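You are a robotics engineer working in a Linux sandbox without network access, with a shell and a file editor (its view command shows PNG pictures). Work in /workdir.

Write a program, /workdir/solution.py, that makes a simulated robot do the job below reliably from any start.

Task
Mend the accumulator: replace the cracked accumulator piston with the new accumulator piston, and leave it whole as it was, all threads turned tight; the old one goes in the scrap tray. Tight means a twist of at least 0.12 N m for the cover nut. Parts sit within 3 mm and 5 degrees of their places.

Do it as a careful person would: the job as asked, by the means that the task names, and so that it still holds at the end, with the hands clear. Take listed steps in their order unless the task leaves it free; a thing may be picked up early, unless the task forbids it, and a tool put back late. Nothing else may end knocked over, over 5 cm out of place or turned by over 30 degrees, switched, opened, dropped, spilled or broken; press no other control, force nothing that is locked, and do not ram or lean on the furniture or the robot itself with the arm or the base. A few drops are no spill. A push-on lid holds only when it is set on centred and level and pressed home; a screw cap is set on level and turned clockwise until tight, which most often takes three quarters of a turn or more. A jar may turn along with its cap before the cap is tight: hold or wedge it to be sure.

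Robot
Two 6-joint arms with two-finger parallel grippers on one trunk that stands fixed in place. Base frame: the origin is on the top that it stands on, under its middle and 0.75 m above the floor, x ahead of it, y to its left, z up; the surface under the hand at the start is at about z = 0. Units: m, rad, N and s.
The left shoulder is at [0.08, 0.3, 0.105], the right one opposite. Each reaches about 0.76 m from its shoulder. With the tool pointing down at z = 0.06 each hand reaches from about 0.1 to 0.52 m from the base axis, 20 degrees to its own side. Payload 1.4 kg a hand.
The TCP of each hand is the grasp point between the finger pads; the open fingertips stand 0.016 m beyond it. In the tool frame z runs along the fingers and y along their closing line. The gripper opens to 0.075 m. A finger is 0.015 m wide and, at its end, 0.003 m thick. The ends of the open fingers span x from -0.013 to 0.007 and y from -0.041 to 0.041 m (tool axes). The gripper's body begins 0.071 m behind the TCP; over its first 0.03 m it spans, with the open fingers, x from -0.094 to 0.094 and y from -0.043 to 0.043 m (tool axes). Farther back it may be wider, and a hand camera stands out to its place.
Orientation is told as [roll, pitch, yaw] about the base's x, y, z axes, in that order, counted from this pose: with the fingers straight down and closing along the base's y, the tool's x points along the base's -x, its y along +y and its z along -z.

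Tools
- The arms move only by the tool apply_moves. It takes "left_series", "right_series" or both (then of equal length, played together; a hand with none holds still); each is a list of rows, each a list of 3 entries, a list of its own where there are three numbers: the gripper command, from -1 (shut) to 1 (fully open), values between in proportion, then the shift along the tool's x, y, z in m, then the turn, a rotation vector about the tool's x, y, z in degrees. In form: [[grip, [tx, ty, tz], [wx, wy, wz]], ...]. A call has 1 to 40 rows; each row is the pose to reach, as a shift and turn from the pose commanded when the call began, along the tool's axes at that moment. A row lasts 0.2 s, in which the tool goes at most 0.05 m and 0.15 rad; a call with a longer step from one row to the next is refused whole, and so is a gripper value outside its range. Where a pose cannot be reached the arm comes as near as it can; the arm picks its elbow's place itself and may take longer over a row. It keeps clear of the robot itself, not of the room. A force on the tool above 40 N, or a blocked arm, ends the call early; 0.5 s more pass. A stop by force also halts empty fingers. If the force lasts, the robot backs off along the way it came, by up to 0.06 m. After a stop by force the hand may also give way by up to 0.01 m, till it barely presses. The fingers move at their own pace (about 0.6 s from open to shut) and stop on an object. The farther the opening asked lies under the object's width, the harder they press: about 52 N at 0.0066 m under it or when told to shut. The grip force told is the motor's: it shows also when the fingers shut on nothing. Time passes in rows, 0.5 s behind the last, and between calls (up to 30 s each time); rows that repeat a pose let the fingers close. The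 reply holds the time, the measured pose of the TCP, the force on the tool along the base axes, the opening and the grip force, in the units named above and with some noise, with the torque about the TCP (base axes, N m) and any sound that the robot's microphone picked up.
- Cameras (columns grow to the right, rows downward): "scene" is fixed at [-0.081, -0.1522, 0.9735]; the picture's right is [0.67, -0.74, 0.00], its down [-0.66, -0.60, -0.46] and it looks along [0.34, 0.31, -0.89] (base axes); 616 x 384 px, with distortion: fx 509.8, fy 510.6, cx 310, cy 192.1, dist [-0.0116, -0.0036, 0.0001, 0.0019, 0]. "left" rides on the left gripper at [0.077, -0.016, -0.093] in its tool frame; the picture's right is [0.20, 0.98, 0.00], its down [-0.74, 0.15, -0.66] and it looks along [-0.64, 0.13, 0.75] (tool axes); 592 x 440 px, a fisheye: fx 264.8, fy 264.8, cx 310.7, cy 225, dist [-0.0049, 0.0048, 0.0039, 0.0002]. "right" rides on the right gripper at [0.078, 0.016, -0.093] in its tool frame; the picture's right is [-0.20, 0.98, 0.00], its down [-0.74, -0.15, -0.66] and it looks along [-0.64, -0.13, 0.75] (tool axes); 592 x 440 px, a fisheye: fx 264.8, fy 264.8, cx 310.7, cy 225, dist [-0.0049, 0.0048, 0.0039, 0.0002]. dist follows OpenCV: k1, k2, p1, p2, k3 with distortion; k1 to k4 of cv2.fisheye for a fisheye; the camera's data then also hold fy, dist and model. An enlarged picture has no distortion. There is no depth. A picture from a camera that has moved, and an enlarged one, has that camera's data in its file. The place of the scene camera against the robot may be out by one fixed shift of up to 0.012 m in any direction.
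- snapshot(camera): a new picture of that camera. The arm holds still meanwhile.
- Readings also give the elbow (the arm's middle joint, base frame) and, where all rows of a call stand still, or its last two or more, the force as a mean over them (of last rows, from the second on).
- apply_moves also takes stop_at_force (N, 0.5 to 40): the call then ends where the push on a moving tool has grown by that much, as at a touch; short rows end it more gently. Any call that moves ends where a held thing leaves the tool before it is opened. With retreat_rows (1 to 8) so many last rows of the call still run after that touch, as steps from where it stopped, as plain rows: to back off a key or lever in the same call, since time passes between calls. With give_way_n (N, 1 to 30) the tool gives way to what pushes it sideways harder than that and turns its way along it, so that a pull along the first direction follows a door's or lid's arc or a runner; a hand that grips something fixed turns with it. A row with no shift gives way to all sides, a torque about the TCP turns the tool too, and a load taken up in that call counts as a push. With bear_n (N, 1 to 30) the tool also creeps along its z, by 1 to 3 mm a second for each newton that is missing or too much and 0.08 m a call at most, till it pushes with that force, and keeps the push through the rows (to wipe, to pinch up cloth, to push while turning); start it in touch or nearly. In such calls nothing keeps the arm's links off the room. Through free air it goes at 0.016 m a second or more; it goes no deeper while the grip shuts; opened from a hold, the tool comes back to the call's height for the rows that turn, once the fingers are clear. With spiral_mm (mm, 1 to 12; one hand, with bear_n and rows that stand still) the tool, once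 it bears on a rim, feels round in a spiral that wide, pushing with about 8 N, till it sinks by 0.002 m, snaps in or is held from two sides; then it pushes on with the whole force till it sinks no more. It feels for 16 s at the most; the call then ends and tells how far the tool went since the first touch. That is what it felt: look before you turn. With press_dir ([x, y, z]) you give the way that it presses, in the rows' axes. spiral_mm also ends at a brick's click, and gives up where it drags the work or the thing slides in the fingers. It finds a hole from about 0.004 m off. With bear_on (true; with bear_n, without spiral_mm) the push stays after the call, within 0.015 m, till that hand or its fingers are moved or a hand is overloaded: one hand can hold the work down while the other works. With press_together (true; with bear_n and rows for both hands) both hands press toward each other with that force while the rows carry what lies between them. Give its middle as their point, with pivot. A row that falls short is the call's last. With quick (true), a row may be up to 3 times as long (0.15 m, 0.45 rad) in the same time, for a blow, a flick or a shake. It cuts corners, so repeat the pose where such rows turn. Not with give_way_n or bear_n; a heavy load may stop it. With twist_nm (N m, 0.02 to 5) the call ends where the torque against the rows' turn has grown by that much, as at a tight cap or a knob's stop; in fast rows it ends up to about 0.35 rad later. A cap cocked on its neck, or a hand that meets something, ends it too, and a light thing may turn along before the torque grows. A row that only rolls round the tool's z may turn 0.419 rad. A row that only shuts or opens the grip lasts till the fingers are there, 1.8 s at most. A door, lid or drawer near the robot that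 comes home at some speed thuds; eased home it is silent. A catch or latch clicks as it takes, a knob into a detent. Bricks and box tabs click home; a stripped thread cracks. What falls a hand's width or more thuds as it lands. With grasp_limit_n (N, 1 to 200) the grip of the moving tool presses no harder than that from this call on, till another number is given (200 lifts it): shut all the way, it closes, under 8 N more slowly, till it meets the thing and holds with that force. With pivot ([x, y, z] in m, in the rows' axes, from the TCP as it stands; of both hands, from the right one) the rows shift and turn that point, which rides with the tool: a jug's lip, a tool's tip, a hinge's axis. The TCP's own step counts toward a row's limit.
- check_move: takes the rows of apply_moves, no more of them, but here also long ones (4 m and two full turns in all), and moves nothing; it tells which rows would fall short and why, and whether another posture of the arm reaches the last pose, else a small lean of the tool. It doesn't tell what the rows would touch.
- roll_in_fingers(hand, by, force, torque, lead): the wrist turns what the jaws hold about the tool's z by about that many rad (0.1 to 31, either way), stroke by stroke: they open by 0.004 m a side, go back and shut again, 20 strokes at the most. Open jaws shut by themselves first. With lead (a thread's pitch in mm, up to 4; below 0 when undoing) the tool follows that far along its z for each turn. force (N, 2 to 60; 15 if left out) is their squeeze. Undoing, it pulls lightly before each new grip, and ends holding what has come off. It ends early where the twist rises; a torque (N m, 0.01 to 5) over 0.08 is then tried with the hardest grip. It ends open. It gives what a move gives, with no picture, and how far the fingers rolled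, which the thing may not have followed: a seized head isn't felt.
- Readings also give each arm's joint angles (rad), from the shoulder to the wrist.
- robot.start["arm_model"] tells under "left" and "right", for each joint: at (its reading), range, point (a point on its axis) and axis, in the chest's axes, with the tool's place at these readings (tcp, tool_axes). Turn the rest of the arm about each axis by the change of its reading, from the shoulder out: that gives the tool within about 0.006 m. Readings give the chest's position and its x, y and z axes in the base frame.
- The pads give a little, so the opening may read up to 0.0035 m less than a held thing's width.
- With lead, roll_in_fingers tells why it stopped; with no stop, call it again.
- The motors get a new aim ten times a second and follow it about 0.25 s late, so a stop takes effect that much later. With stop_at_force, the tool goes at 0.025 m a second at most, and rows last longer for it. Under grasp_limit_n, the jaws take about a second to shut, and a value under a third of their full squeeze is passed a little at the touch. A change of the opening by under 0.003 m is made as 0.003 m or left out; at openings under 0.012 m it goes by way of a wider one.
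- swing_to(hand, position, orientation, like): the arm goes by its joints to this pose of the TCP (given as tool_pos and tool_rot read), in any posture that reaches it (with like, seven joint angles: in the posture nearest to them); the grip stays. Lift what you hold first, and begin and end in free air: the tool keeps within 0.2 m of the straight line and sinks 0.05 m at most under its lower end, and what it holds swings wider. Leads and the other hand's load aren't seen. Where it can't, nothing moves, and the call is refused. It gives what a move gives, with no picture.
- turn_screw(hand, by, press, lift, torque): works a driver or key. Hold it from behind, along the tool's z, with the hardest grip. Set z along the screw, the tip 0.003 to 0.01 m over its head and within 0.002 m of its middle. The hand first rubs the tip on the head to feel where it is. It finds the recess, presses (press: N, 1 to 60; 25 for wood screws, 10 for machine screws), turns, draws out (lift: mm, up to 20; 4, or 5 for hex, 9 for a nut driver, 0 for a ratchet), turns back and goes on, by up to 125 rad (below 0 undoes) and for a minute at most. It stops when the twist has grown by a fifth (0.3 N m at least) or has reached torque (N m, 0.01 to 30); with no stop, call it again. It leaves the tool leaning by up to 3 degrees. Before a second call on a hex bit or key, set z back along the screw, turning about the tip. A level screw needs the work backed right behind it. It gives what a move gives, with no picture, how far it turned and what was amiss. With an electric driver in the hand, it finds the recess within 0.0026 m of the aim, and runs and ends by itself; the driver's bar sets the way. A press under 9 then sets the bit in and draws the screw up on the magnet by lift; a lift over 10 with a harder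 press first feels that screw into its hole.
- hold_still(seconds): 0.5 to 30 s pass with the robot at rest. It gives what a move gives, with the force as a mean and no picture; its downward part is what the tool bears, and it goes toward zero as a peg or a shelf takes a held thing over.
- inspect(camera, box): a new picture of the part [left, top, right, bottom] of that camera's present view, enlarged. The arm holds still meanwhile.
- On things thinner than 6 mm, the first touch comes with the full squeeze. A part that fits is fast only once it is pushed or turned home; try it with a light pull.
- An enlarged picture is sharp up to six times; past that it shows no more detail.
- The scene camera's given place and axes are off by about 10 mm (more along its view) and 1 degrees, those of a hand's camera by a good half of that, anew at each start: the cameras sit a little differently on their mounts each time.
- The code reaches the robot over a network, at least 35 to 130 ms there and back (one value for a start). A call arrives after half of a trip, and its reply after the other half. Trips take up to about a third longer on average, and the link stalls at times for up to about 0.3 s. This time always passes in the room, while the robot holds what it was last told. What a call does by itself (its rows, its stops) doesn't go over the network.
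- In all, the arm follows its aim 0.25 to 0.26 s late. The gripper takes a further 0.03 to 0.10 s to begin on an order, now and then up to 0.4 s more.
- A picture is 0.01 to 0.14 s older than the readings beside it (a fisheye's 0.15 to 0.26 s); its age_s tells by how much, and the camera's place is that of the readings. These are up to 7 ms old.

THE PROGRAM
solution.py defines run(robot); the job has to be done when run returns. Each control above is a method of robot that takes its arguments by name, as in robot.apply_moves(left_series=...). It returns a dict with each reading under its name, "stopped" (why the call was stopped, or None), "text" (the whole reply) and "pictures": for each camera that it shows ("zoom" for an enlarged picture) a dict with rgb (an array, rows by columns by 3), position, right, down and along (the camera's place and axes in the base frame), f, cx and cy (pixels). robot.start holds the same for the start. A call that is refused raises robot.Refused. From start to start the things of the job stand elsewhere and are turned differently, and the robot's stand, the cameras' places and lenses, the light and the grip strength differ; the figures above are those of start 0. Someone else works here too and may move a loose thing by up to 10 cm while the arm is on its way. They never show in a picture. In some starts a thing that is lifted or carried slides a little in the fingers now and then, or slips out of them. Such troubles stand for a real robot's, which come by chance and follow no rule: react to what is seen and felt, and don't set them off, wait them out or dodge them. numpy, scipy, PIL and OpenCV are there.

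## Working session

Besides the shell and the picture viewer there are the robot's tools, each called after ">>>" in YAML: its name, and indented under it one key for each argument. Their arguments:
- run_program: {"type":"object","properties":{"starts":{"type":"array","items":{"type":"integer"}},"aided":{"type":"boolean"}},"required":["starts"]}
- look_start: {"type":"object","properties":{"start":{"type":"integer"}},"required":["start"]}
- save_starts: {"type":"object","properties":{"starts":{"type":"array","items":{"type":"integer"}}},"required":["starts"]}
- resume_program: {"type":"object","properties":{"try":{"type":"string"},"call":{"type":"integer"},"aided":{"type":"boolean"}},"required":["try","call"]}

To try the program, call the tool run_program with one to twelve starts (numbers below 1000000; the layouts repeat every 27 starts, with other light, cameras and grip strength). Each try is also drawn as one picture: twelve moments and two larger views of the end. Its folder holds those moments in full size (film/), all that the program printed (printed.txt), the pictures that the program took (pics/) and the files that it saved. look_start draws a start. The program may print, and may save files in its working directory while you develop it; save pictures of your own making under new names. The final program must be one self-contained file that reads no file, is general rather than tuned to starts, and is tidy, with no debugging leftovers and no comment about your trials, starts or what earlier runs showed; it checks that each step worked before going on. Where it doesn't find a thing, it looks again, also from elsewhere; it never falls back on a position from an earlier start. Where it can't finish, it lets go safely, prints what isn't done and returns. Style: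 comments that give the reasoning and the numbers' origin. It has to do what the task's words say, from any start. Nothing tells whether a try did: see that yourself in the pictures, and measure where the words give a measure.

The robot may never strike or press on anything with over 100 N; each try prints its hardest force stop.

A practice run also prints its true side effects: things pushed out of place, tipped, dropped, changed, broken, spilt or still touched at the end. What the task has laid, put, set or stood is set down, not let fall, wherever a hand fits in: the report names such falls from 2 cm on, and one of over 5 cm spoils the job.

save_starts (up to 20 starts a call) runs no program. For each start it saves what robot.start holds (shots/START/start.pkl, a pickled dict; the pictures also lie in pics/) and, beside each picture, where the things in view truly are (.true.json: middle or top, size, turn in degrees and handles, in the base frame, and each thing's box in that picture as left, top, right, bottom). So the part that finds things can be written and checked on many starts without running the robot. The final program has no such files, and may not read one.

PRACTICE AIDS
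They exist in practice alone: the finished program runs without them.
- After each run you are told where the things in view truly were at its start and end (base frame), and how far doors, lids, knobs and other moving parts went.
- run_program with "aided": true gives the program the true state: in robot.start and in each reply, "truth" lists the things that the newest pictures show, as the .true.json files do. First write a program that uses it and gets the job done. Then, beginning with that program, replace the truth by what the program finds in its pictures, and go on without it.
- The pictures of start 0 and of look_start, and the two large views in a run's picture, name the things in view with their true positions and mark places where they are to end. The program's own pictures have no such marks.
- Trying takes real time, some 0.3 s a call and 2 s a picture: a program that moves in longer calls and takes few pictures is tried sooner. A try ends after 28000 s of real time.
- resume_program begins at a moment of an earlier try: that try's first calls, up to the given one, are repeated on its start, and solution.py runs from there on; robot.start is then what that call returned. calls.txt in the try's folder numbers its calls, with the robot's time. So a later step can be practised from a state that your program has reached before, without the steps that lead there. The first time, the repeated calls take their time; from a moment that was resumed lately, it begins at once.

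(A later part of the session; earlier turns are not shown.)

View /workdir/v/show.png

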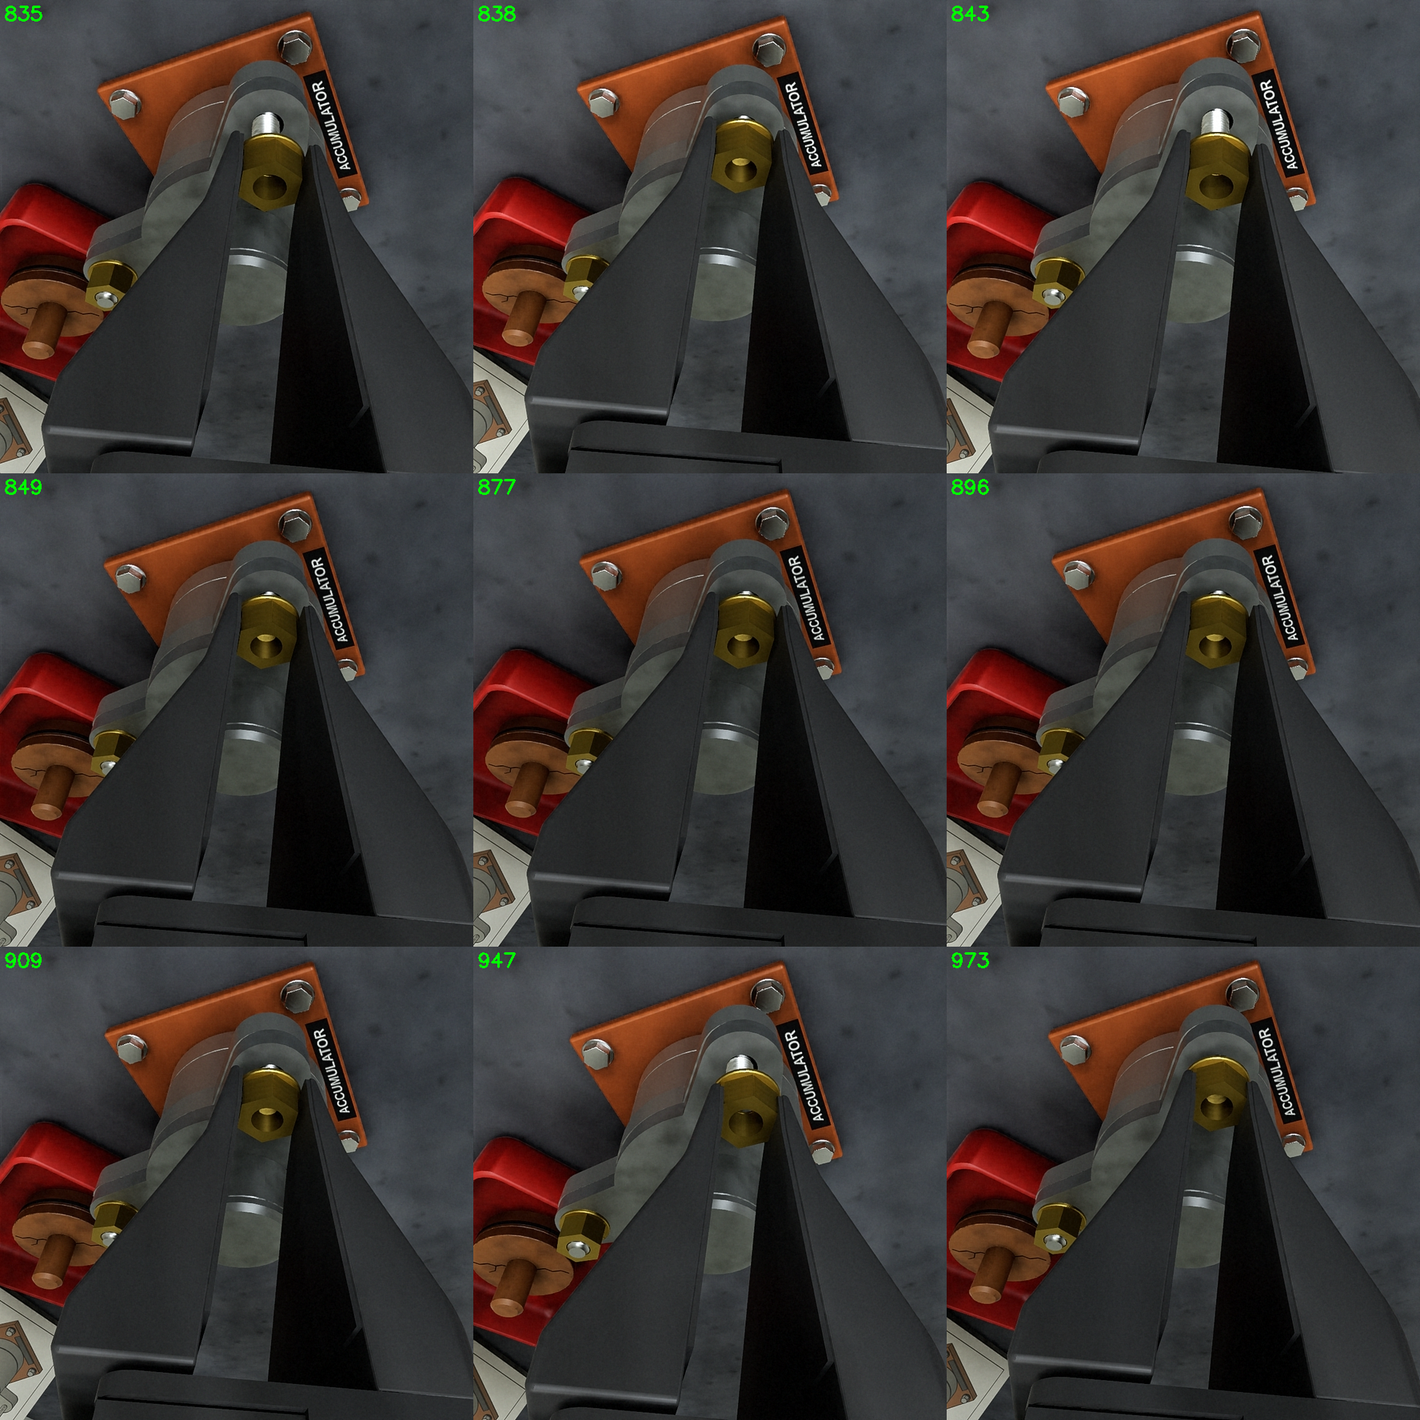

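>>> run_program:
  starts: [236,237,238,239,240,241,242,243,244,245,246,247]
  aided: false

```text
start 236: the program ran to its end; ended at 1699 s after 989 calls; force stops 0; side effects: none; picture: runs/063_start236/film.png
truly, at the start (base frame, m): new accumulator piston middle [0.213, -0.033, 0.022], turned -52.0 degrees; accumulator cover middle [0.298, 0.18, 0.067], turned -90.0 degrees; cover nut middle [0.338, 0.18, 0.065], turned -90.0 degrees; cover nut middle [0.258, 0.226, 0.065], turned -90.0 degrees; cover nut middle [0.259, 0.134, 0.065], turned -90.0 degrees; scrap tray top [0.418, 0.163, 0.004], turned -23.0 degrees; pump cover middle [0.36, -0.25, 0.012], turned -90.0 degrees; scrap tray middle [0.418, 0.163, 0.014], turned -23.0 degrees; outer rotor middle [0.25, -0.275, 0.006], turned -90.0 degrees; pump dowel middle [0.405, -0.455, 0.017], turned -90.0 degrees; pump body middle [0.285, -0.42, 0.018], turned -90.0 degrees; pump dowel middle [0.405, -0.495, 0.017], turned -90.0 degrees; leaflet middle [0.614, 0.18, 0.133], turned -90.0 degrees; leaflet middle [0.614, -0.42, 0.133], turned -90.0 degrees; pump screw middle [0.405, -0.535, 0.014], turned -90.0 degrees; pump screw middle [0.405, -0.575, 0.014], turned -90.0 degrees
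truly, at the end (base frame, m): accumulator cover middle [0.298, 0.18, 0.067], turned -90.0 degrees; cover nut middle [0.338, 0.18, 0.064], turned 77.0 degrees; cover nut middle [0.259, 0.226, 0.064], turned 80.0 degrees; cover nut middle [0.259, 0.134, 0.064], turned 60.0 degrees; cracked accumulator piston middle [0.418, 0.162, 0.026], turned -83.0 degrees; scrap tray top [0.418, 0.163, 0.004], turned -23.0 degrees; pump body middle [0.285, -0.42, 0.018], turned -90.0 degrees; outer rotor middle [0.25, -0.275, 0.006], turned -90.0 degrees; pump dowel middle [0.405, -0.455, 0.017], turned -90.0 degrees; pump dowel middle [0.405, -0.495, 0.017], turned -90.0 degrees; pump cover middle [0.36, -0.25, 0.012], turned -90.0 degrees; cross screwdriver middle [0.29, -0.645, 0.015], turned -110.0 degrees; scrap tray middle [0.418, 0.163, 0.014], turned -23.0 degrees; leaflet middle [0.614, -0.42, 0.133], turned -90.0 degrees; inner rotor middle [0.415, 0.7, 0.028], turned -92.0 degrees; leaflet middle [0.614, 0.18, 0.133], turned -90.0 degrees
Beginning anew with the cover nut: it slipped from the fingers.
The accumulator is mended and the cracked piston is in the scrap tray.

start 237: the program ran to its end; ended at 1707 s after 991 calls; force stops 0; side effects: none; picture: runs/063_start237/film.png
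truly, at the start (base frame, m): new accumulator piston middle [0.155, 0.006, 0.022], turned 48.0 degrees; accumulator cover middle [0.298, 0.03, 0.067], turned -90.0 degrees; cover nut middle [0.338, 0.03, 0.065], turned -90.0 degrees; cover nut middle [0.258, 0.076, 0.065], turned -90.0 degrees; cover nut middle [0.259, -0.016, 0.065], turned -90.0 degrees; scrap tray top [0.411, -0.011, 0.004], turned 131.0 degrees; pump cover middle [0.36, -0.4, 0.012], turned -90.0 degrees; outer rotor middle [0.25, -0.425, 0.006], turned -90.0 degrees; inner rotor middle [0.415, 0.55, 0.028], turned -92.0 degrees; scrap tray middle [0.411, -0.011, 0.014], turned 131.0 degrees; pump body middle [0.285, -0.57, 0.018], turned -90.0 degrees; pump dowel middle [0.405, -0.605, 0.017], turned -90.0 degrees; leaflet middle [0.614, -0.57, 0.133], turned -90.0 degrees; leaflet middle [0.613, 0.002, 0.133], turned -91.0 degrees; pump dowel middle [0.405, -0.645, 0.017], turned -90.0 degrees; pump screw middle [0.405, -0.685, 0.014], turned -90.0 degrees
truly, at the end (base frame, m): accumulator cover middle [0.298, 0.03, 0.067], turned -90.0 degrees; cover nut middle [0.338, 0.03, 0.064], turned 53.0 degrees; cover nut middle [0.259, 0.076, 0.064], turned 51.0 degrees; cover nut middle [0.259, -0.016, 0.064], turned -77.0 degrees; cracked accumulator piston middle [0.412, -0.011, 0.026], turned -81.0 degrees; scrap tray top [0.411, -0.011, 0.004], turned 131.0 degrees; outer rotor middle [0.25, -0.425, 0.006], turned -90.0 degrees; pump cover middle [0.36, -0.4, 0.012], turned -90.0 degrees; pump body middle [0.285, -0.57, 0.018], turned -90.0 degrees; inner rotor middle [0.415, 0.55, 0.028], turned -92.0 degrees; pump dowel middle [0.405, -0.605, 0.017], turned -90.0 degrees; pump dowel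 middle [0.405, -0.645, 0.017], turned -90.0 degrees; leaflet middle [0.614, -0.57, 0.133], turned -90.0 degrees; cross screwdriver middle [0.29, -0.795, 0.015], turned -110.0 degrees
The accumulator is mended and the cracked piston is in the scrap tray.

start 238: the program ran to its end; ended at 1668 s after 958 calls; force stops 0; side effects: none; picture: runs/063_start238/film.png
truly, at the start (base frame, m): new accumulator piston middle [0.225, 0.185, 0.022], turned 110.0 degrees; accumulator cover middle [0.298, 0.08, 0.067], turned -90.0 degrees; cover nut middle [0.338, 0.08, 0.065], turned -90.0 degrees; cover nut middle [0.258, 0.126, 0.065], turned -90.0 degrees; cover nut middle [0.259, 0.034, 0.065], turned -90.0 degrees; scrap tray top [0.392, 0.0, 0.004], turned 96.0 degrees; pump cover middle [0.36, -0.35, 0.012], turned -90.0 degrees; outer rotor middle [0.25, -0.375, 0.006], turned -90.0 degrees; pump body middle [0.285, -0.52, 0.018], turned -90.0 degrees; pump dowel middle [0.405, -0.555, 0.017], turned -90.0 degrees; leaflet middle [0.614, -0.52, 0.133], turned -90.0 degrees; scrap tray middle [0.392, 0.0, 0.014], turned 96.0 degrees; pump dowel middle [0.405, -0.595, 0.017], turned -90.0 degrees; inner rotor middle [0.415, 0.6, 0.028], turned -92.0 degrees; leaflet middle [0.578, 0.019, 0.133], turned -94.0 degrees; pump screw middle [0.405, -0.635, 0.014], turned -90.0 degrees
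truly, at the end (base frame, m): accumulator cover middle [0.298, 0.08, 0.067], turned -90.0 degrees; cover nut middle [0.338, 0.08, 0.064], turned 57.0 degrees; cover nut middle [0.259, 0.126, 0.064], turned 57.0 degrees; cover nut middle [0.259, 0.034, 0.064], turned 47.0 degrees; cracked accumulator piston middle [0.394, -0.002, 0.026], turned -88.0 degrees; scrap tray top [0.392, 0.0, 0.004], turned 96.0 degrees; outer rotor middle [0.25, -0.375, 0.006], turned -90.0 degrees; pump body middle [0.285, -0.52, 0.018], turned -90.0 degrees; pump cover middle [0.36, -0.35, 0.012], turned -90.0 degrees; pump dowel middle [0.405, -0.555, 0.017], turned -90.0 degrees; pump dowel middle [0.405, -0.595, 0.017], turned -90.0 degrees; inner rotor middle [0.415, 0.6, 0.028], turned -92.0 degrees; cross screwdriver middle [0.29, -0.745, 0.015], turned -110.0 degrees; leaflet middle [0.614, -0.52, 0.133], turned -90.0 degrees
The accumulator is mended and the cracked piston is in the scrap tray.

start 239: the program ran to its end; ended at 1857 s after 1080 calls; force stops 0; side effects: none; picture: runs/063_start239/film.png
truly, at the start (base frame, m): new accumulator piston middle [0.242, 0.173, 0.022], turned -153.0 degrees; accumulator cover middle [0.298, 0.08, 0.067], turned -90.0 degrees; cover nut middle [0.338, 0.08, 0.065], turned -90.0 degrees; cover nut middle [0.258, 0.126, 0.065], turned -90.0 degrees; cover nut middle [0.259, 0.034, 0.065], turned -90.0 degrees; scrap tray top [0.219, -0.146, 0.004], turned 20.0 degrees; pump cover middle [0.36, -0.35, 0.012], turned -90.0 degrees; outer rotor middle [0.25, -0.375, 0.006], turned -90.0 degrees; leaflet middle [0.528, 0.08, 0.133], turned -82.0 degrees; scrap tray middle [0.219, -0.146, 0.014],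 turned 20.0 degrees; pump body middle [0.285, -0.52, 0.018], turned -90.0 degrees; pump dowel middle [0.405, -0.555, 0.017], turned -90.0 degrees; leaflet middle [0.614, -0.52, 0.133], turned -90.0 degrees; pump dowel middle [0.405, -0.595, 0.017], turned -90.0 degrees; inner rotor middle [0.415, 0.6, 0.028], turned -92.0 degrees; pump screw middle [0.405, -0.635, 0.014], turned -90.0 degrees
truly, at the end (base frame, m): new accumulator piston middle [0.285, 0.08, 0.05], turned -132.0 degrees; accumulator cover middle [0.298, 0.079, 0.067], turned -90.0 degrees; cover nut middle [0.338, 0.08, 0.064], turned 57.0 degrees; cover nut middle [0.259, 0.126, 0.064], turned 55.0 degrees; cover nut middle [0.258, 0.034, 0.064], turned -74.0 degrees; cracked accumulator piston middle [0.219, -0.147, 0.026], turned -116.0 degrees; scrap tray top [0.219, -0.146, 0.004], turned 20.0 degrees; outer rotor middle [0.25, -0.375, 0.006], turned -90.0 degrees; pump body middle [0.285, -0.52, 0.018], turned -90.0 degrees; pump cover middle [0.36, -0.35, 0.012], turned -90.0 degrees; pump dowel middle [0.405, -0.555, 0.017], turned -90.0 degrees; scrap tray middle [0.219, -0.146, 0.014], turned 20.0 degrees; pump dowel middle [0.405, -0.595, 0.017], turned -90.0 degrees; inner rotor middle [0.415, 0.6, 0.028], turned -92.0 degrees; cross screwdriver middle [0.29, -0.745, 0.015], turned -110.0 degrees; leaflet middle [0.614, -0.52, 0.133], turned -90.0 degrees
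Beginning anew with the cover nut: it slipped from the fingers.
The accumulator is mended and the cracked piston is in the scrap tray.

start 240: the program ran to its end; ended at 1701 s after 974 calls; force stops 0; side effects: none; picture: runs/063_start240/film.png
truly, at the start (base frame, m): new accumulator piston middle [0.126, -0.091, 0.022], turned -142.0 degrees; accumulator cover middle [0.298, 0.03, 0.067], turned -90.0 degrees; cover nut middle [0.338, 0.03, 0.065], turned -90.0 degrees; cover nut middle [0.258, 0.076, 0.065], turned -90.0 degrees; cover nut middle [0.259, -0.016, 0.065], turned -90.0 degrees; scrap tray top [0.415, 0.035, 0.004], turned 7.0 degrees; pump cover middle [0.36, -0.4, 0.012], turned -90.0 degrees; outer rotor middle [0.25, -0.425, 0.006], turned -90.0 degrees; inner rotor middle [0.415, 0.55, 0.028], turned -92.0 degrees; scrap tray middle [0.415, 0.035, 0.014], turned 7.0 degrees; leaflet middle [0.609, 0.058, 0.133], turned -93.0 degrees; pump body middle [0.285, -0.57, 0.018], turned -90.0 degrees; pump dowel middle [0.405, -0.605, 0.017], turned -90.0 degrees; leaflet middle [0.614, -0.57, 0.133], turned -90.0 degrees; pump dowel middle [0.405, -0.645, 0.017], turned -90.0 degrees; pump screw middle [0.405, -0.685, 0.014], turned -90.0 degrees
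truly, at the end (base frame, m): accumulator cover middle [0.298, 0.031, 0.067], turned -90.0 degrees; cover nut middle [0.338, 0.03, 0.064], turned 51.0 degrees; cover nut middle [0.258, 0.076, 0.064], turned 52.0 degrees; cover nut middle [0.259, -0.016, 0.064], turned 39.0 degrees; cracked accumulator piston middle [0.418, 0.033, 0.026], turned -76.0 degrees; scrap tray top [0.415, 0.035, 0.004], turned 7.0 degrees; outer rotor middle [0.25, -0.425, 0.006], turned -90.0 degrees; pump cover middle [0.36, -0.4, 0.012], turned -90.0 degrees; pump body middle [0.285, -0.57, 0.018], turned -90.0 degrees; inner rotor middle [0.415, 0.55, 0.028], turned -92.0 degrees; pump dowel middle [0.405, -0.605, 0.017], turned -90.0 degrees; pump dowel middle [0.405, -0.645, 0.017], turned -90.0 degrees; leaflet middle [0.614, -0.57, 0.133], turned -90.0 degrees; cross screwdriver middle [0.29, -0.795, 0.015], turned -110.0 degrees; scrap tray middle [0.415, 0.035, 0.014], turned 7.0 degrees
The accumulator is mended and the cracked piston is in the scrap tray.

start 241: the program ran to its end; ended at 1657 s after 963 calls; force stops 0; side effects: none; picture: runs/063_start241/film.png
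truly, at the start (base frame, m): new accumulator piston middle [0.222, 0.253, 0.022], turned -154.0 degrees; accumulator cover middle [0.198, 0.08, 0.067], turned -90.0 degrees; cover nut middle [0.238, 0.08, 0.065], turned -90.0 degrees; cover nut middle [0.158, 0.126, 0.065], turned -90.0 degrees; cover nut middle [0.159, 0.034, 0.065], turned -90.0 degrees; scrap tray top [0.161, -0.116, 0.004], turned 130.0 degrees; leaflet middle [0.489, 0.185, 0.133], turned -94.0 degrees; pump cover middle [0.26, -0.35, 0.012], turned -90.0 degrees; leaflet middle [0.514, -0.52, 0.133], turned -90.0 degrees; pump dowel middle [0.305, -0.555, 0.017], turned -90.0 degrees; scrap tray middle [0.161, -0.116, 0.014], turned 130.0 degrees; pump body middle [0.185, -0.52, 0.018], turned -90.0 degrees; pump dowel middle [0.305, -0.595, 0.017], turned -90.0 degrees; pump screw middle [0.305, -0.635, 0.014], turned -90.0 degrees; inner rotor middle [0.315, 0.6, 0.028], turned -92.0 degrees
truly, at the end (base frame, m): new accumulator piston middle [0.185, 0.08, 0.05], turned 161.0 degrees; accumulator cover middle [0.198, 0.08, 0.067], turned -90.0 degrees; cover nut middle [0.238, 0.08, 0.064], turned 49.0 degrees; cover nut middle [0.159, 0.126, 0.064], turned -81.0 degrees; cover nut middle [0.159, 0.034, 0.064], turned 90.0 degrees; cracked accumulator piston middle [0.162, -0.121, 0.026], turned -106.0 degrees; scrap tray top [0.161, -0.116, 0.004], turned 130.0 degrees; pump cover middle [0.26, -0.35, 0.012], turned -90.0 degrees; outer rotor middle [0.15, -0.375, 0.006], turned -90.0 degrees; pump body middle [0.185, -0.52, 0.018], turned -90.0 degrees; pump dowel middle [0.305, -0.555, 0.017], turned -90.0 degrees; pump dowel middle [0.305, -0.595, 0.017], turned -90.0 degrees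; inner rotor middle [0.315, 0.6, 0.028], turned -92.0 degrees; leaflet middle [0.514, -0.52, 0.133], turned -90.0 degrees; pump screw middle [0.305, -0.675, 0.014], turned -90.0 degrees; leaflet middle [0.489, 0.185, 0.133], turned -94.0 degrees
The accumulator is mended and the cracked piston is in the scrap tray.

start 242: the program ran to its end; ended at 1689 s after 959 calls; force stops 0; side effects: none; picture: runs/063_start242/film.png
truly, at the start (base frame, m): new accumulator piston middle [0.367, 0.151, 0.022], turned 77.0 degrees; accumulator cover middle [0.248, 0.08, 0.067], turned -90.0 degrees; cover nut middle [0.288, 0.08, 0.065], turned -90.0 degrees; cover nut middle [0.208, 0.126, 0.065], turned -90.0 degrees; cover nut middle [0.209, 0.034, 0.065], turned -90.0 degrees; scrap tray top [0.32, -0.1, 0.004], turned -90.0 degrees; pump cover middle [0.31, -0.35, 0.012], turned -90.0 degrees; leaflet middle [0.555, 0.137, 0.133], turned -92.0 degrees; scrap tray middle [0.32, -0.1, 0.014], turned -90.0 degrees; outer rotor middle [0.2, -0.375, 0.006], turned -90.0 degrees; leaflet middle [0.564, -0.52, 0.133], turned -90.0 degrees; pump dowel middle [0.355, -0.555, 0.017], turned -90.0 degrees; pump body middle [0.235, -0.52, 0.018], turned -90.0 degrees; pump dowel middle [0.355, -0.595, 0.017], turned -90.0 degrees; inner rotor middle [0.365, 0.6, 0.028], turned -92.0 degrees; pump screw middle [0.355, -0.635, 0.014], turned -90.0 degrees
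truly, at the end (base frame, m): new accumulator piston middle [0.235, 0.08, 0.05], turned 50.0 degrees; accumulator cover middle [0.248, 0.08, 0.067], turned -90.0 degrees; cover nut middle [0.288, 0.08, 0.064], turned 56.0 degrees; cover nut middle [0.209, 0.126, 0.064], turned 49.0 degrees; cover nut middle [0.209, 0.034, 0.064], turned -79.0 degrees; cracked accumulator piston middle [0.319, -0.1, 0.026], turned -95.0 degrees; scrap tray top [0.32, -0.1, 0.004], turned -90.0 degrees; outer rotor middle [0.2, -0.375, 0.006], turned -90.0 degrees; pump cover middle [0.31, -0.35, 0.012], turned -90.0 degrees; pump body middle [0.235, -0.52, 0.018], turned -90.0 degrees; pump dowel middle [0.355, -0.555, 0.017], turned -90.0 degrees; pump dowel middle [0.355, -0.595, 0.017], turned -90.0 degrees; inner rotor middle [0.365, 0.6, 0.028], turned -92.0 degrees; scrap tray middle [0.32, -0.1, 0.014], turned -90.0 degrees; leaflet middle [0.564, -0.52, 0.133], turned -90.0 degrees; cross screwdriver middle [0.24, -0.745, 0.015], turned -110.0 degrees
The accumulator is mended and the cracked piston is in the scrap tray.

start 243: the program ran to its end; ended at 1834 s after 1012 calls; force stops 0; side effects: none; picture: runs/063_start243/film.png
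truly, at the start (base frame, m): new accumulator piston middle [0.131, 0.0, 0.022], turned -3.0 degrees; accumulator cover middle [0.248, 0.13, 0.067], turned -90.0 degrees; cover nut middle [0.288, 0.13, 0.065], turned -90.0 degrees; cover nut middle [0.208, 0.176, 0.065], turned -90.0 degrees; cover nut middle [0.209, 0.084, 0.065], turned -90.0 degrees; scrap tray top [0.258, -0.073, 0.004], turned -5.0 degrees; pump cover middle [0.31, -0.3, 0.012], turned -90.0 degrees; leaflet middle [0.526, 0.196, 0.133], turned -92.0 degrees; outer rotor middle [0.2, -0.325, 0.006], turned -90.0 degrees; pump dowel middle [0.355, -0.505, 0.017], turned -90.0 degrees; leaflet middle [0.564, -0.47, 0.133], turned -90.0 degrees; pump body middle [0.235, -0.47, 0.018], turned -90.0 degrees; pump dowel middle [0.355, -0.545, 0.017], turned -90.0 degrees; scrap tray middle [0.258, -0.073, 0.014], turned -5.0 degrees; pump screw middle [0.355, -0.585, 0.014], turned -90.0 degrees; pump screw middle [0.355, -0.625, 0.014], turned -90.0 degrees
truly, at the end (base frame, m): accumulator cover middle [0.248, 0.13, 0.067], turned -90.0 degrees; cover nut middle [0.288, 0.13, 0.064], turned 58.0 degrees; cover nut middle [0.209, 0.176, 0.064], turned 59.0 degrees; cover nut middle [0.209, 0.084, 0.064], turned 42.0 degrees; cracked accumulator piston middle [0.259, -0.073, 0.026], turned -109.0 degrees; scrap tray top [0.258, -0.073, 0.004], turned -5.0 degrees; pump body middle [0.235, -0.47, 0.018], turned -90.0 degrees; outer rotor middle [0.2, -0.325, 0.006], turned -90.0 degrees; pump cover middle [0.31, -0.3, 0.012], turned -90.0 degrees; pump dowel middle [0.355, -0.505, 0.017], turned -90.0 degrees; pump dowel middle [0.355, -0.545, 0.017], turned -90.0 degrees; inner rotor middle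 [0.365, 0.65, 0.028], turned -92.0 degrees; cross screwdriver middle [0.24, -0.695, 0.015], turned -110.0 degrees; leaflet middle [0.564, -0.47, 0.133], turned -90.0 degrees; leaflet middle [0.526, 0.196, 0.133], turned -92.0 degrees; scrap tray middle [0.258, -0.073, 0.014], turned -5.0 degrees
The accumulator is mended and the cracked piston is in the scrap tray.

start 244: the program ran to its end; ended at 1688 s after 967 calls; force stops 0; side effects: none; picture: runs/063_start244/film.png
truly, at the start (base frame, m): new accumulator piston middle [0.106, 0.099, 0.022], turned 72.0 degrees; accumulator cover middle [0.248, 0.13, 0.067], turned -90.0 degrees; cover nut middle [0.288, 0.13, 0.065], turned -90.0 degrees; cover nut middle [0.208, 0.176, 0.065], turned -90.0 degrees; cover nut middle [0.209, 0.084, 0.065], turned -90.0 degrees; scrap tray top [0.266, -0.053, 0.004], turned 41.0 degrees; pump cover middle [0.31, -0.3, 0.012], turned -90.0 degrees; outer rotor middle [0.2, -0.325, 0.006], turned -90.0 degrees; leaflet middle [0.564, -0.47, 0.133], turned -90.0 degrees; pump dowel middle [0.355, -0.505, 0.017], turned -90.0 degrees; pump body middle [0.235, -0.47, 0.018], turned -90.0 degrees; leaflet middle [0.552, 0.072, 0.133], turned -93.0 degrees; pump dowel middle [0.355, -0.545, 0.017], turned -90.0 degrees; scrap tray middle [0.266, -0.053, 0.014], turned 41.0 degrees; pump screw middle [0.355, -0.585, 0.014], turned -90.0 degrees; pump screw middle [0.355, -0.625, 0.014], turned -90.0 degrees
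truly, at the end (base frame, m): accumulator cover middle [0.248, 0.131, 0.067], turned -90.0 degrees; cover nut middle [0.288, 0.13, 0.064], turned 66.0 degrees; cover nut middle [0.209, 0.176, 0.064], turned 64.0 degrees; cover nut middle [0.209, 0.084, 0.064], turned 48.0 degrees; cracked accumulator piston middle [0.265, -0.053, 0.026], turned -107.0 degrees; scrap tray top [0.266, -0.053, 0.004], turned 41.0 degrees; pump body middle [0.235, -0.47, 0.018], turned -90.0 degrees; outer rotor middle [0.2, -0.325, 0.006], turned -90.0 degrees; pump cover middle [0.31, -0.3, 0.012], turned -90.0 degrees; pump dowel middle [0.355, -0.505, 0.017], turned -90.0 degrees; pump dowel middle [0.355, -0.545, 0.017], turned -90.0 degrees; cross screwdriver middle [0.24, -0.695, 0.015], turned -110.0 degrees; inner rotor middle [0.365, 0.65, 0.028], turned -92.0 degrees; leaflet middle [0.564, -0.47, 0.133], turned -90.0 degrees; scrap tray middle [0.266, -0.053, 0.014], turned 41.0 degrees
The accumulator is mended and the cracked piston is in the scrap tray.

start 245: the program ran to its end; ended at 1808 s after 1038 calls; force stops 0; side effects: none; picture: runs/063_start245/film.png
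truly, at the start (base frame, m): new accumulator piston middle [0.09, -0.07, 0.022], turned -17.0 degrees; accumulator cover middle [0.298, 0.03, 0.067], turned -90.0 degrees; cover nut middle [0.338, 0.03, 0.065], turned -90.0 degrees; cover nut middle [0.258, 0.076, 0.065], turned -90.0 degrees; cover nut middle [0.259, -0.016, 0.065], turned -90.0 degrees; scrap tray top [0.42, 0.066, 0.004], turned -36.0 degrees; pump cover middle [0.36, -0.4, 0.012], turned -90.0 degrees; outer rotor middle [0.25, -0.425, 0.006], turned -90.0 degrees; scrap tray middle [0.42, 0.066, 0.014], turned -36.0 degrees; inner rotor middle [0.415, 0.55, 0.028], turned -92.0 degrees; pump body middle [0.285, -0.57, 0.018], turned -90.0 degrees; pump dowel middle [0.405, -0.605, 0.017], turned -90.0 degrees; leaflet middle [0.614, 0.03, 0.133], turned -90.0 degrees; leaflet middle [0.614, -0.57, 0.133], turned -90.0 degrees; pump dowel middle [0.405, -0.645, 0.017], turned -90.0 degrees; pump screw middle [0.405, -0.685, 0.014], turned -90.0 degrees
truly, at the end (base frame, m): accumulator cover middle [0.297, 0.03, 0.067], turned -90.0 degrees; cover nut middle [0.338, 0.03, 0.064], turned 57.0 degrees; cover nut middle [0.259, 0.076, 0.064], turned 52.0 degrees; cover nut middle [0.259, -0.016, 0.064], turned 41.0 degrees; cracked accumulator piston middle [0.418, 0.068, 0.026], turned -74.0 degrees; scrap tray top [0.42, 0.066, 0.004], turned -36.0 degrees; outer rotor middle [0.25, -0.425, 0.006], turned -90.0 degrees; pump cover middle [0.36, -0.4, 0.012], turned -90.0 degrees; pump body middle [0.285, -0.57, 0.018], turned -90.0 degrees; inner rotor middle [0.415, 0.55, 0.028], turned -92.0 degrees; pump dowel middle [0.405, -0.605, 0.017], turned -90.0 degrees; pump dowel middle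 [0.405, -0.645, 0.017], turned -90.0 degrees; leaflet middle [0.614, -0.57, 0.133], turned -90.0 degrees; scrap tray middle [0.42, 0.066, 0.014], turned -36.0 degrees; cross screwdriver middle [0.29, -0.795, 0.015], turned -110.0 degrees
The accumulator is mended and the cracked piston is in the scrap tray.

start 246: the program ran to its end; ended at 1687 s after 949 calls; force stops 0; side effects: none; picture: runs/063_start246/film.png
truly, at the start (base frame, m): new accumulator piston middle [0.411, 0.205, 0.022], turned 92.0 degrees; accumulator cover middle [0.298, 0.08, 0.067], turned -90.0 degrees; cover nut middle [0.338, 0.08, 0.065], turned -90.0 degrees; cover nut middle [0.258, 0.126, 0.065], turned -90.0 degrees; cover nut middle [0.259, 0.034, 0.065], turned -90.0 degrees; scrap tray top [0.328, -0.021, 0.004], turned 8.0 degrees; pump cover middle [0.36, -0.35, 0.012], turned -90.0 degrees; outer rotor middle [0.25, -0.375, 0.006], turned -90.0 degrees; leaflet middle [0.59, 0.121, 0.133], turned -87.0 degrees; pump body middle [0.285, -0.52, 0.018], turned -90.0 degrees; pump dowel middle [0.405, -0.555, 0.017], turned -90.0 degrees; scrap tray middle [0.328, -0.021, 0.014], turned 8.0 degrees; leaflet middle [0.614, -0.52, 0.133], turned -90.0 degrees; pump dowel middle [0.405, -0.595, 0.017], turned -90.0 degrees; inner rotor middle [0.415, 0.6, 0.028], turned -92.0 degrees; pump screw middle [0.405, -0.635, 0.014], turned -90.0 degrees
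truly, at the end (base frame, m): new accumulator piston middle [0.285, 0.08, 0.05], turned 62.0 degrees; accumulator cover middle [0.298, 0.08, 0.067], turned -90.0 degrees; cover nut middle [0.338, 0.08, 0.064], turned 62.0 degrees; cover nut middle [0.258, 0.126, 0.064], turned 58.0 degrees; cover nut middle [0.259, 0.034, 0.064], turned 46.0 degrees; cracked accumulator piston middle [0.33, -0.022, 0.026], turned -96.0 degrees; scrap tray top [0.328, -0.021, 0.004], turned 8.0 degrees; outer rotor middle [0.25, -0.375, 0.006], turned -90.0 degrees; pump body middle [0.285, -0.52, 0.018], turned -90.0 degrees; pump cover middle [0.36, -0.35, 0.012], turned -90.0 degrees; pump dowel middle [0.405, -0.555, 0.017], turned -90.0 degrees; pump dowel middle [0.405, -0.595, 0.017], turned -90.0 degrees; inner rotor middle [0.415, 0.6, 0.028], turned -92.0 degrees; cross screwdriver middle [0.29, -0.745, 0.015], turned -110.0 degrees; leaflet middle [0.614, -0.52, 0.133], turned -90.0 degrees; scrap tray middle [0.328, -0.021, 0.014], turned 8.0 degrees
The accumulator is mended and the cracked piston is in the scrap tray.

start 247: the program ran to its end; ended at 1639 s after 934 calls; force stops 0; side effects: none; picture: runs/063_start247/film.png
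truly, at the start (base frame, m): new accumulator piston middle [0.304, -0.057, 0.022], turned 126.0 degrees; accumulator cover middle [0.298, 0.08, 0.067], turned -90.0 degrees; cover nut middle [0.338, 0.08, 0.065], turned -90.0 degrees; cover nut middle [0.258, 0.126, 0.065], turned -90.0 degrees; cover nut middle [0.259, 0.034, 0.065], turned -90.0 degrees; scrap tray top [0.401, 0.101, 0.004], turned 84.0 degrees; pump cover middle [0.36, -0.35, 0.012], turned -90.0 degrees; outer rotor middle [0.25, -0.375, 0.006], turned -90.0 degrees; scrap tray middle [0.401, 0.101, 0.014], turned 84.0 degrees; pump body middle [0.285, -0.52, 0.018], turned -90.0 degrees; pump dowel middle [0.405, -0.555, 0.017], turned -90.0 degrees; leaflet middle [0.594, 0.052, 0.133], turned -91.0 degrees; leaflet middle [0.614, -0.52, 0.133], turned -90.0 degrees; pump dowel middle [0.405, -0.595, 0.017], turned -90.0 degrees; inner rotor middle [0.415, 0.6, 0.028], turned -92.0 degrees; pump screw middle [0.405, -0.635, 0.014], turned -90.0 degrees
truly, at the end (base frame, m): accumulator cover middle [0.298, 0.08, 0.067], turned -90.0 degrees; cover nut middle [0.338, 0.08, 0.064], turned 62.0 degrees; cover nut middle [0.259, 0.126, 0.064], turned 55.0 degrees; cover nut middle [0.259, 0.034, 0.064], turned 47.0 degrees; cracked accumulator piston middle [0.402, 0.102, 0.026], turned -76.0 degrees; scrap tray top [0.401, 0.101, 0.004], turned 84.0 degrees; outer rotor middle [0.25, -0.375, 0.006], turned -90.0 degrees; pump body middle [0.285, -0.52, 0.018], turned -90.0 degrees; pump cover middle [0.36, -0.35, 0.012], turned -90.0 degrees; pump dowel middle [0.405, -0.555, 0.017], turned -90.0 degrees; pump dowel middle [0.405, -0.595, 0.017], turned -90.0 degrees; inner rotor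 middle [0.415, 0.6, 0.028], turned -92.0 degrees; scrap tray middle [0.401, 0.101, 0.014], turned 84.0 degrees; cross screwdriver middle [0.29, -0.745, 0.015], turned -110.0 degrees; leaflet middle [0.614, -0.52, 0.133], turned -90.0 degrees
The accumulator is mended and the cracked piston is in the scrap tray.
```

```bash
cd /workdir && python3 - <<'EOF'
import glob, numpy as np, cv2
from PIL import Image
ims=[]
for s in range(236,248):
    fs=sorted(glob.glob(f'runs/063_start{s}/film/*'))
    im=np.array(Image.open(fs[-1]).convert('RGB'))
    im=cv2.resize(im,(520,324)); cv2.putText(im,str(s),(5,25),0,0.8,(0,255,0),2); ims.append(im)
Image.fromarray(np.vstack([np.hstack(ims[i:i+3]) for i in range(0,12,3)])).save('v/ends063.png')
EOF
md5sum solution.py dev/final_3.py runs/063_start247/solution.py runs/062_start224/solution.py; grep -nE "open\(|np\.load|pickle|imread|truth|#D" solution.py | head; grep -n "print(" solution.py
```

```text
c43721aaa6ef2585a6c07f84146fd3da  solution.py
c43721aaa6ef2585a6c07f84146fd3da  dev/final_3.py
c43721aaa6ef2585a6c07f84146fd3da  runs/063_start247/solution.py
c43721aaa6ef2585a6c07f84146fd3da  runs/062_start224/solution.py
1762:                print(f"For the {self.hand.side} arm, {what}.")
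1765:                print(f"Beginning anew with the {thing.name}: {what}.")
1804:            print(f"Stopped while {name}: {trouble}. Not done:", "; ".join(name for name, _ in steps[k:]))
1807:        print("The accumulator is mended and the cracked piston is in the scrap tray.")
```

View /workdir/v/ends063.png

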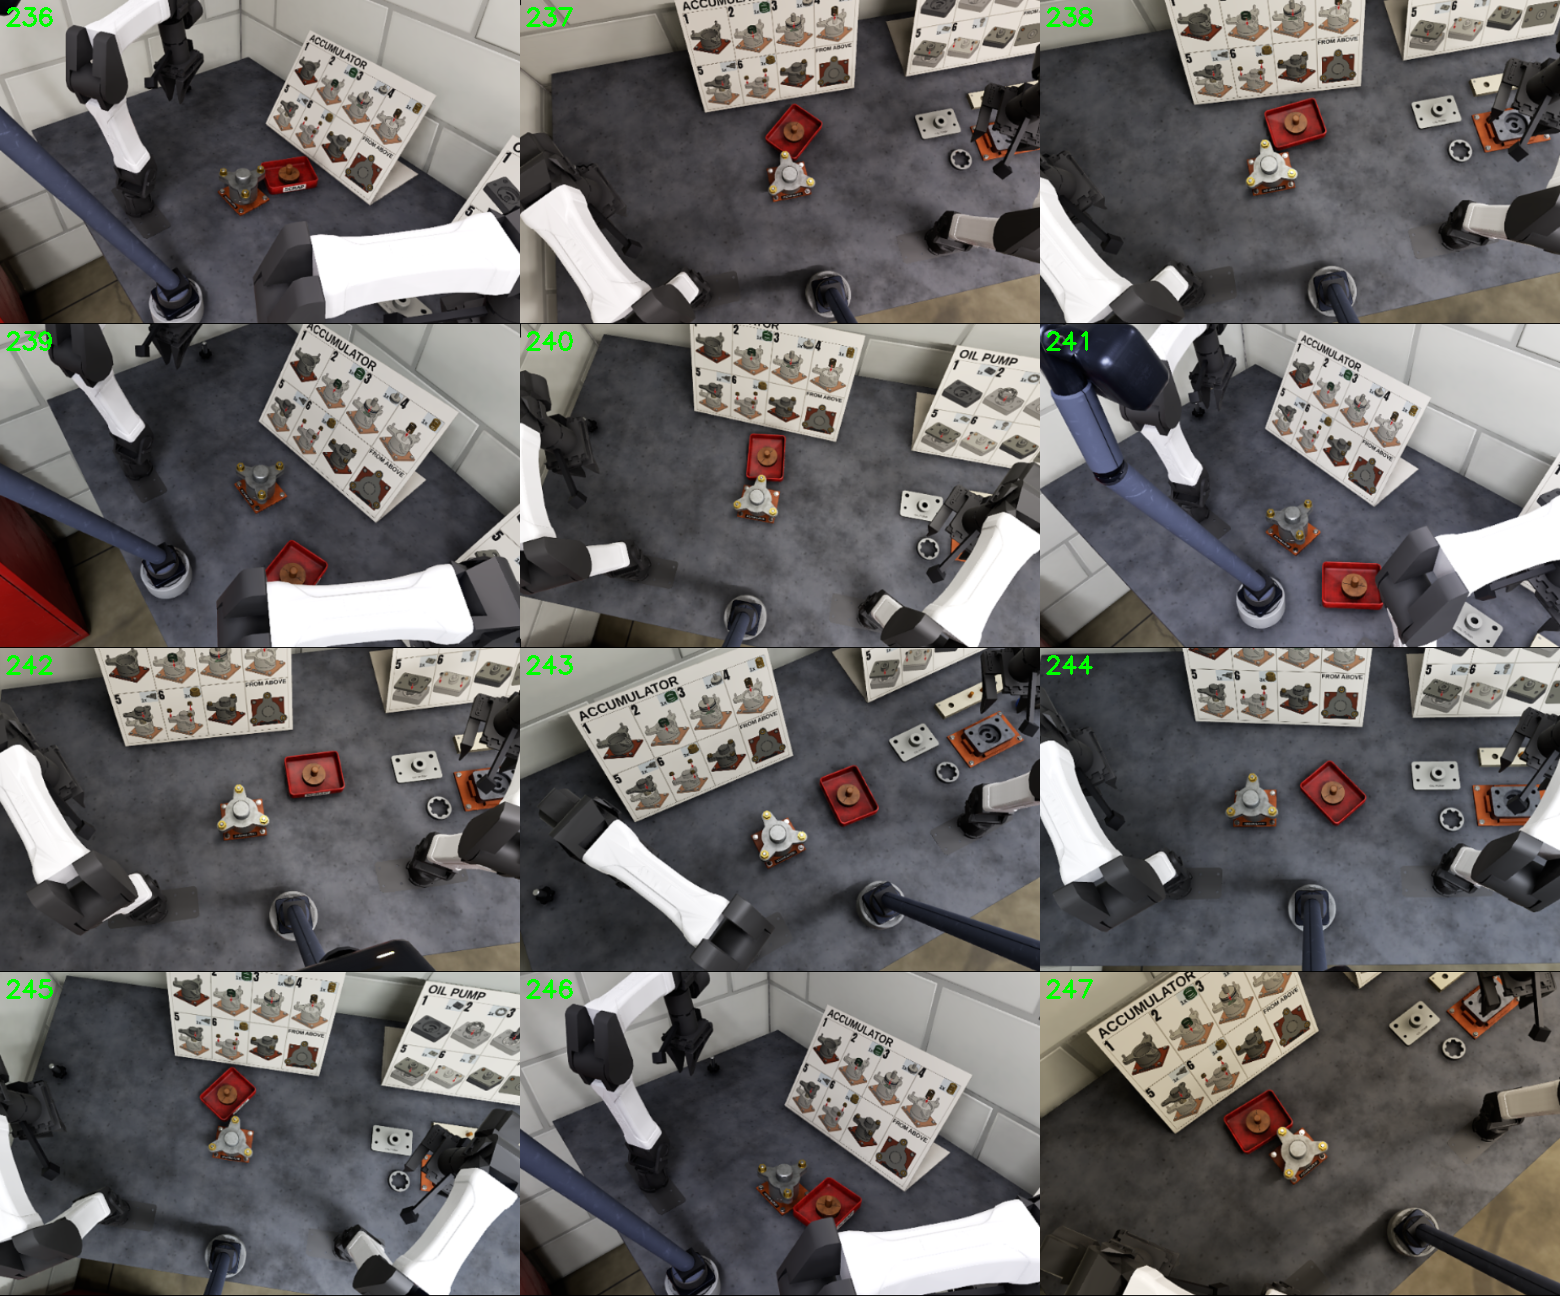

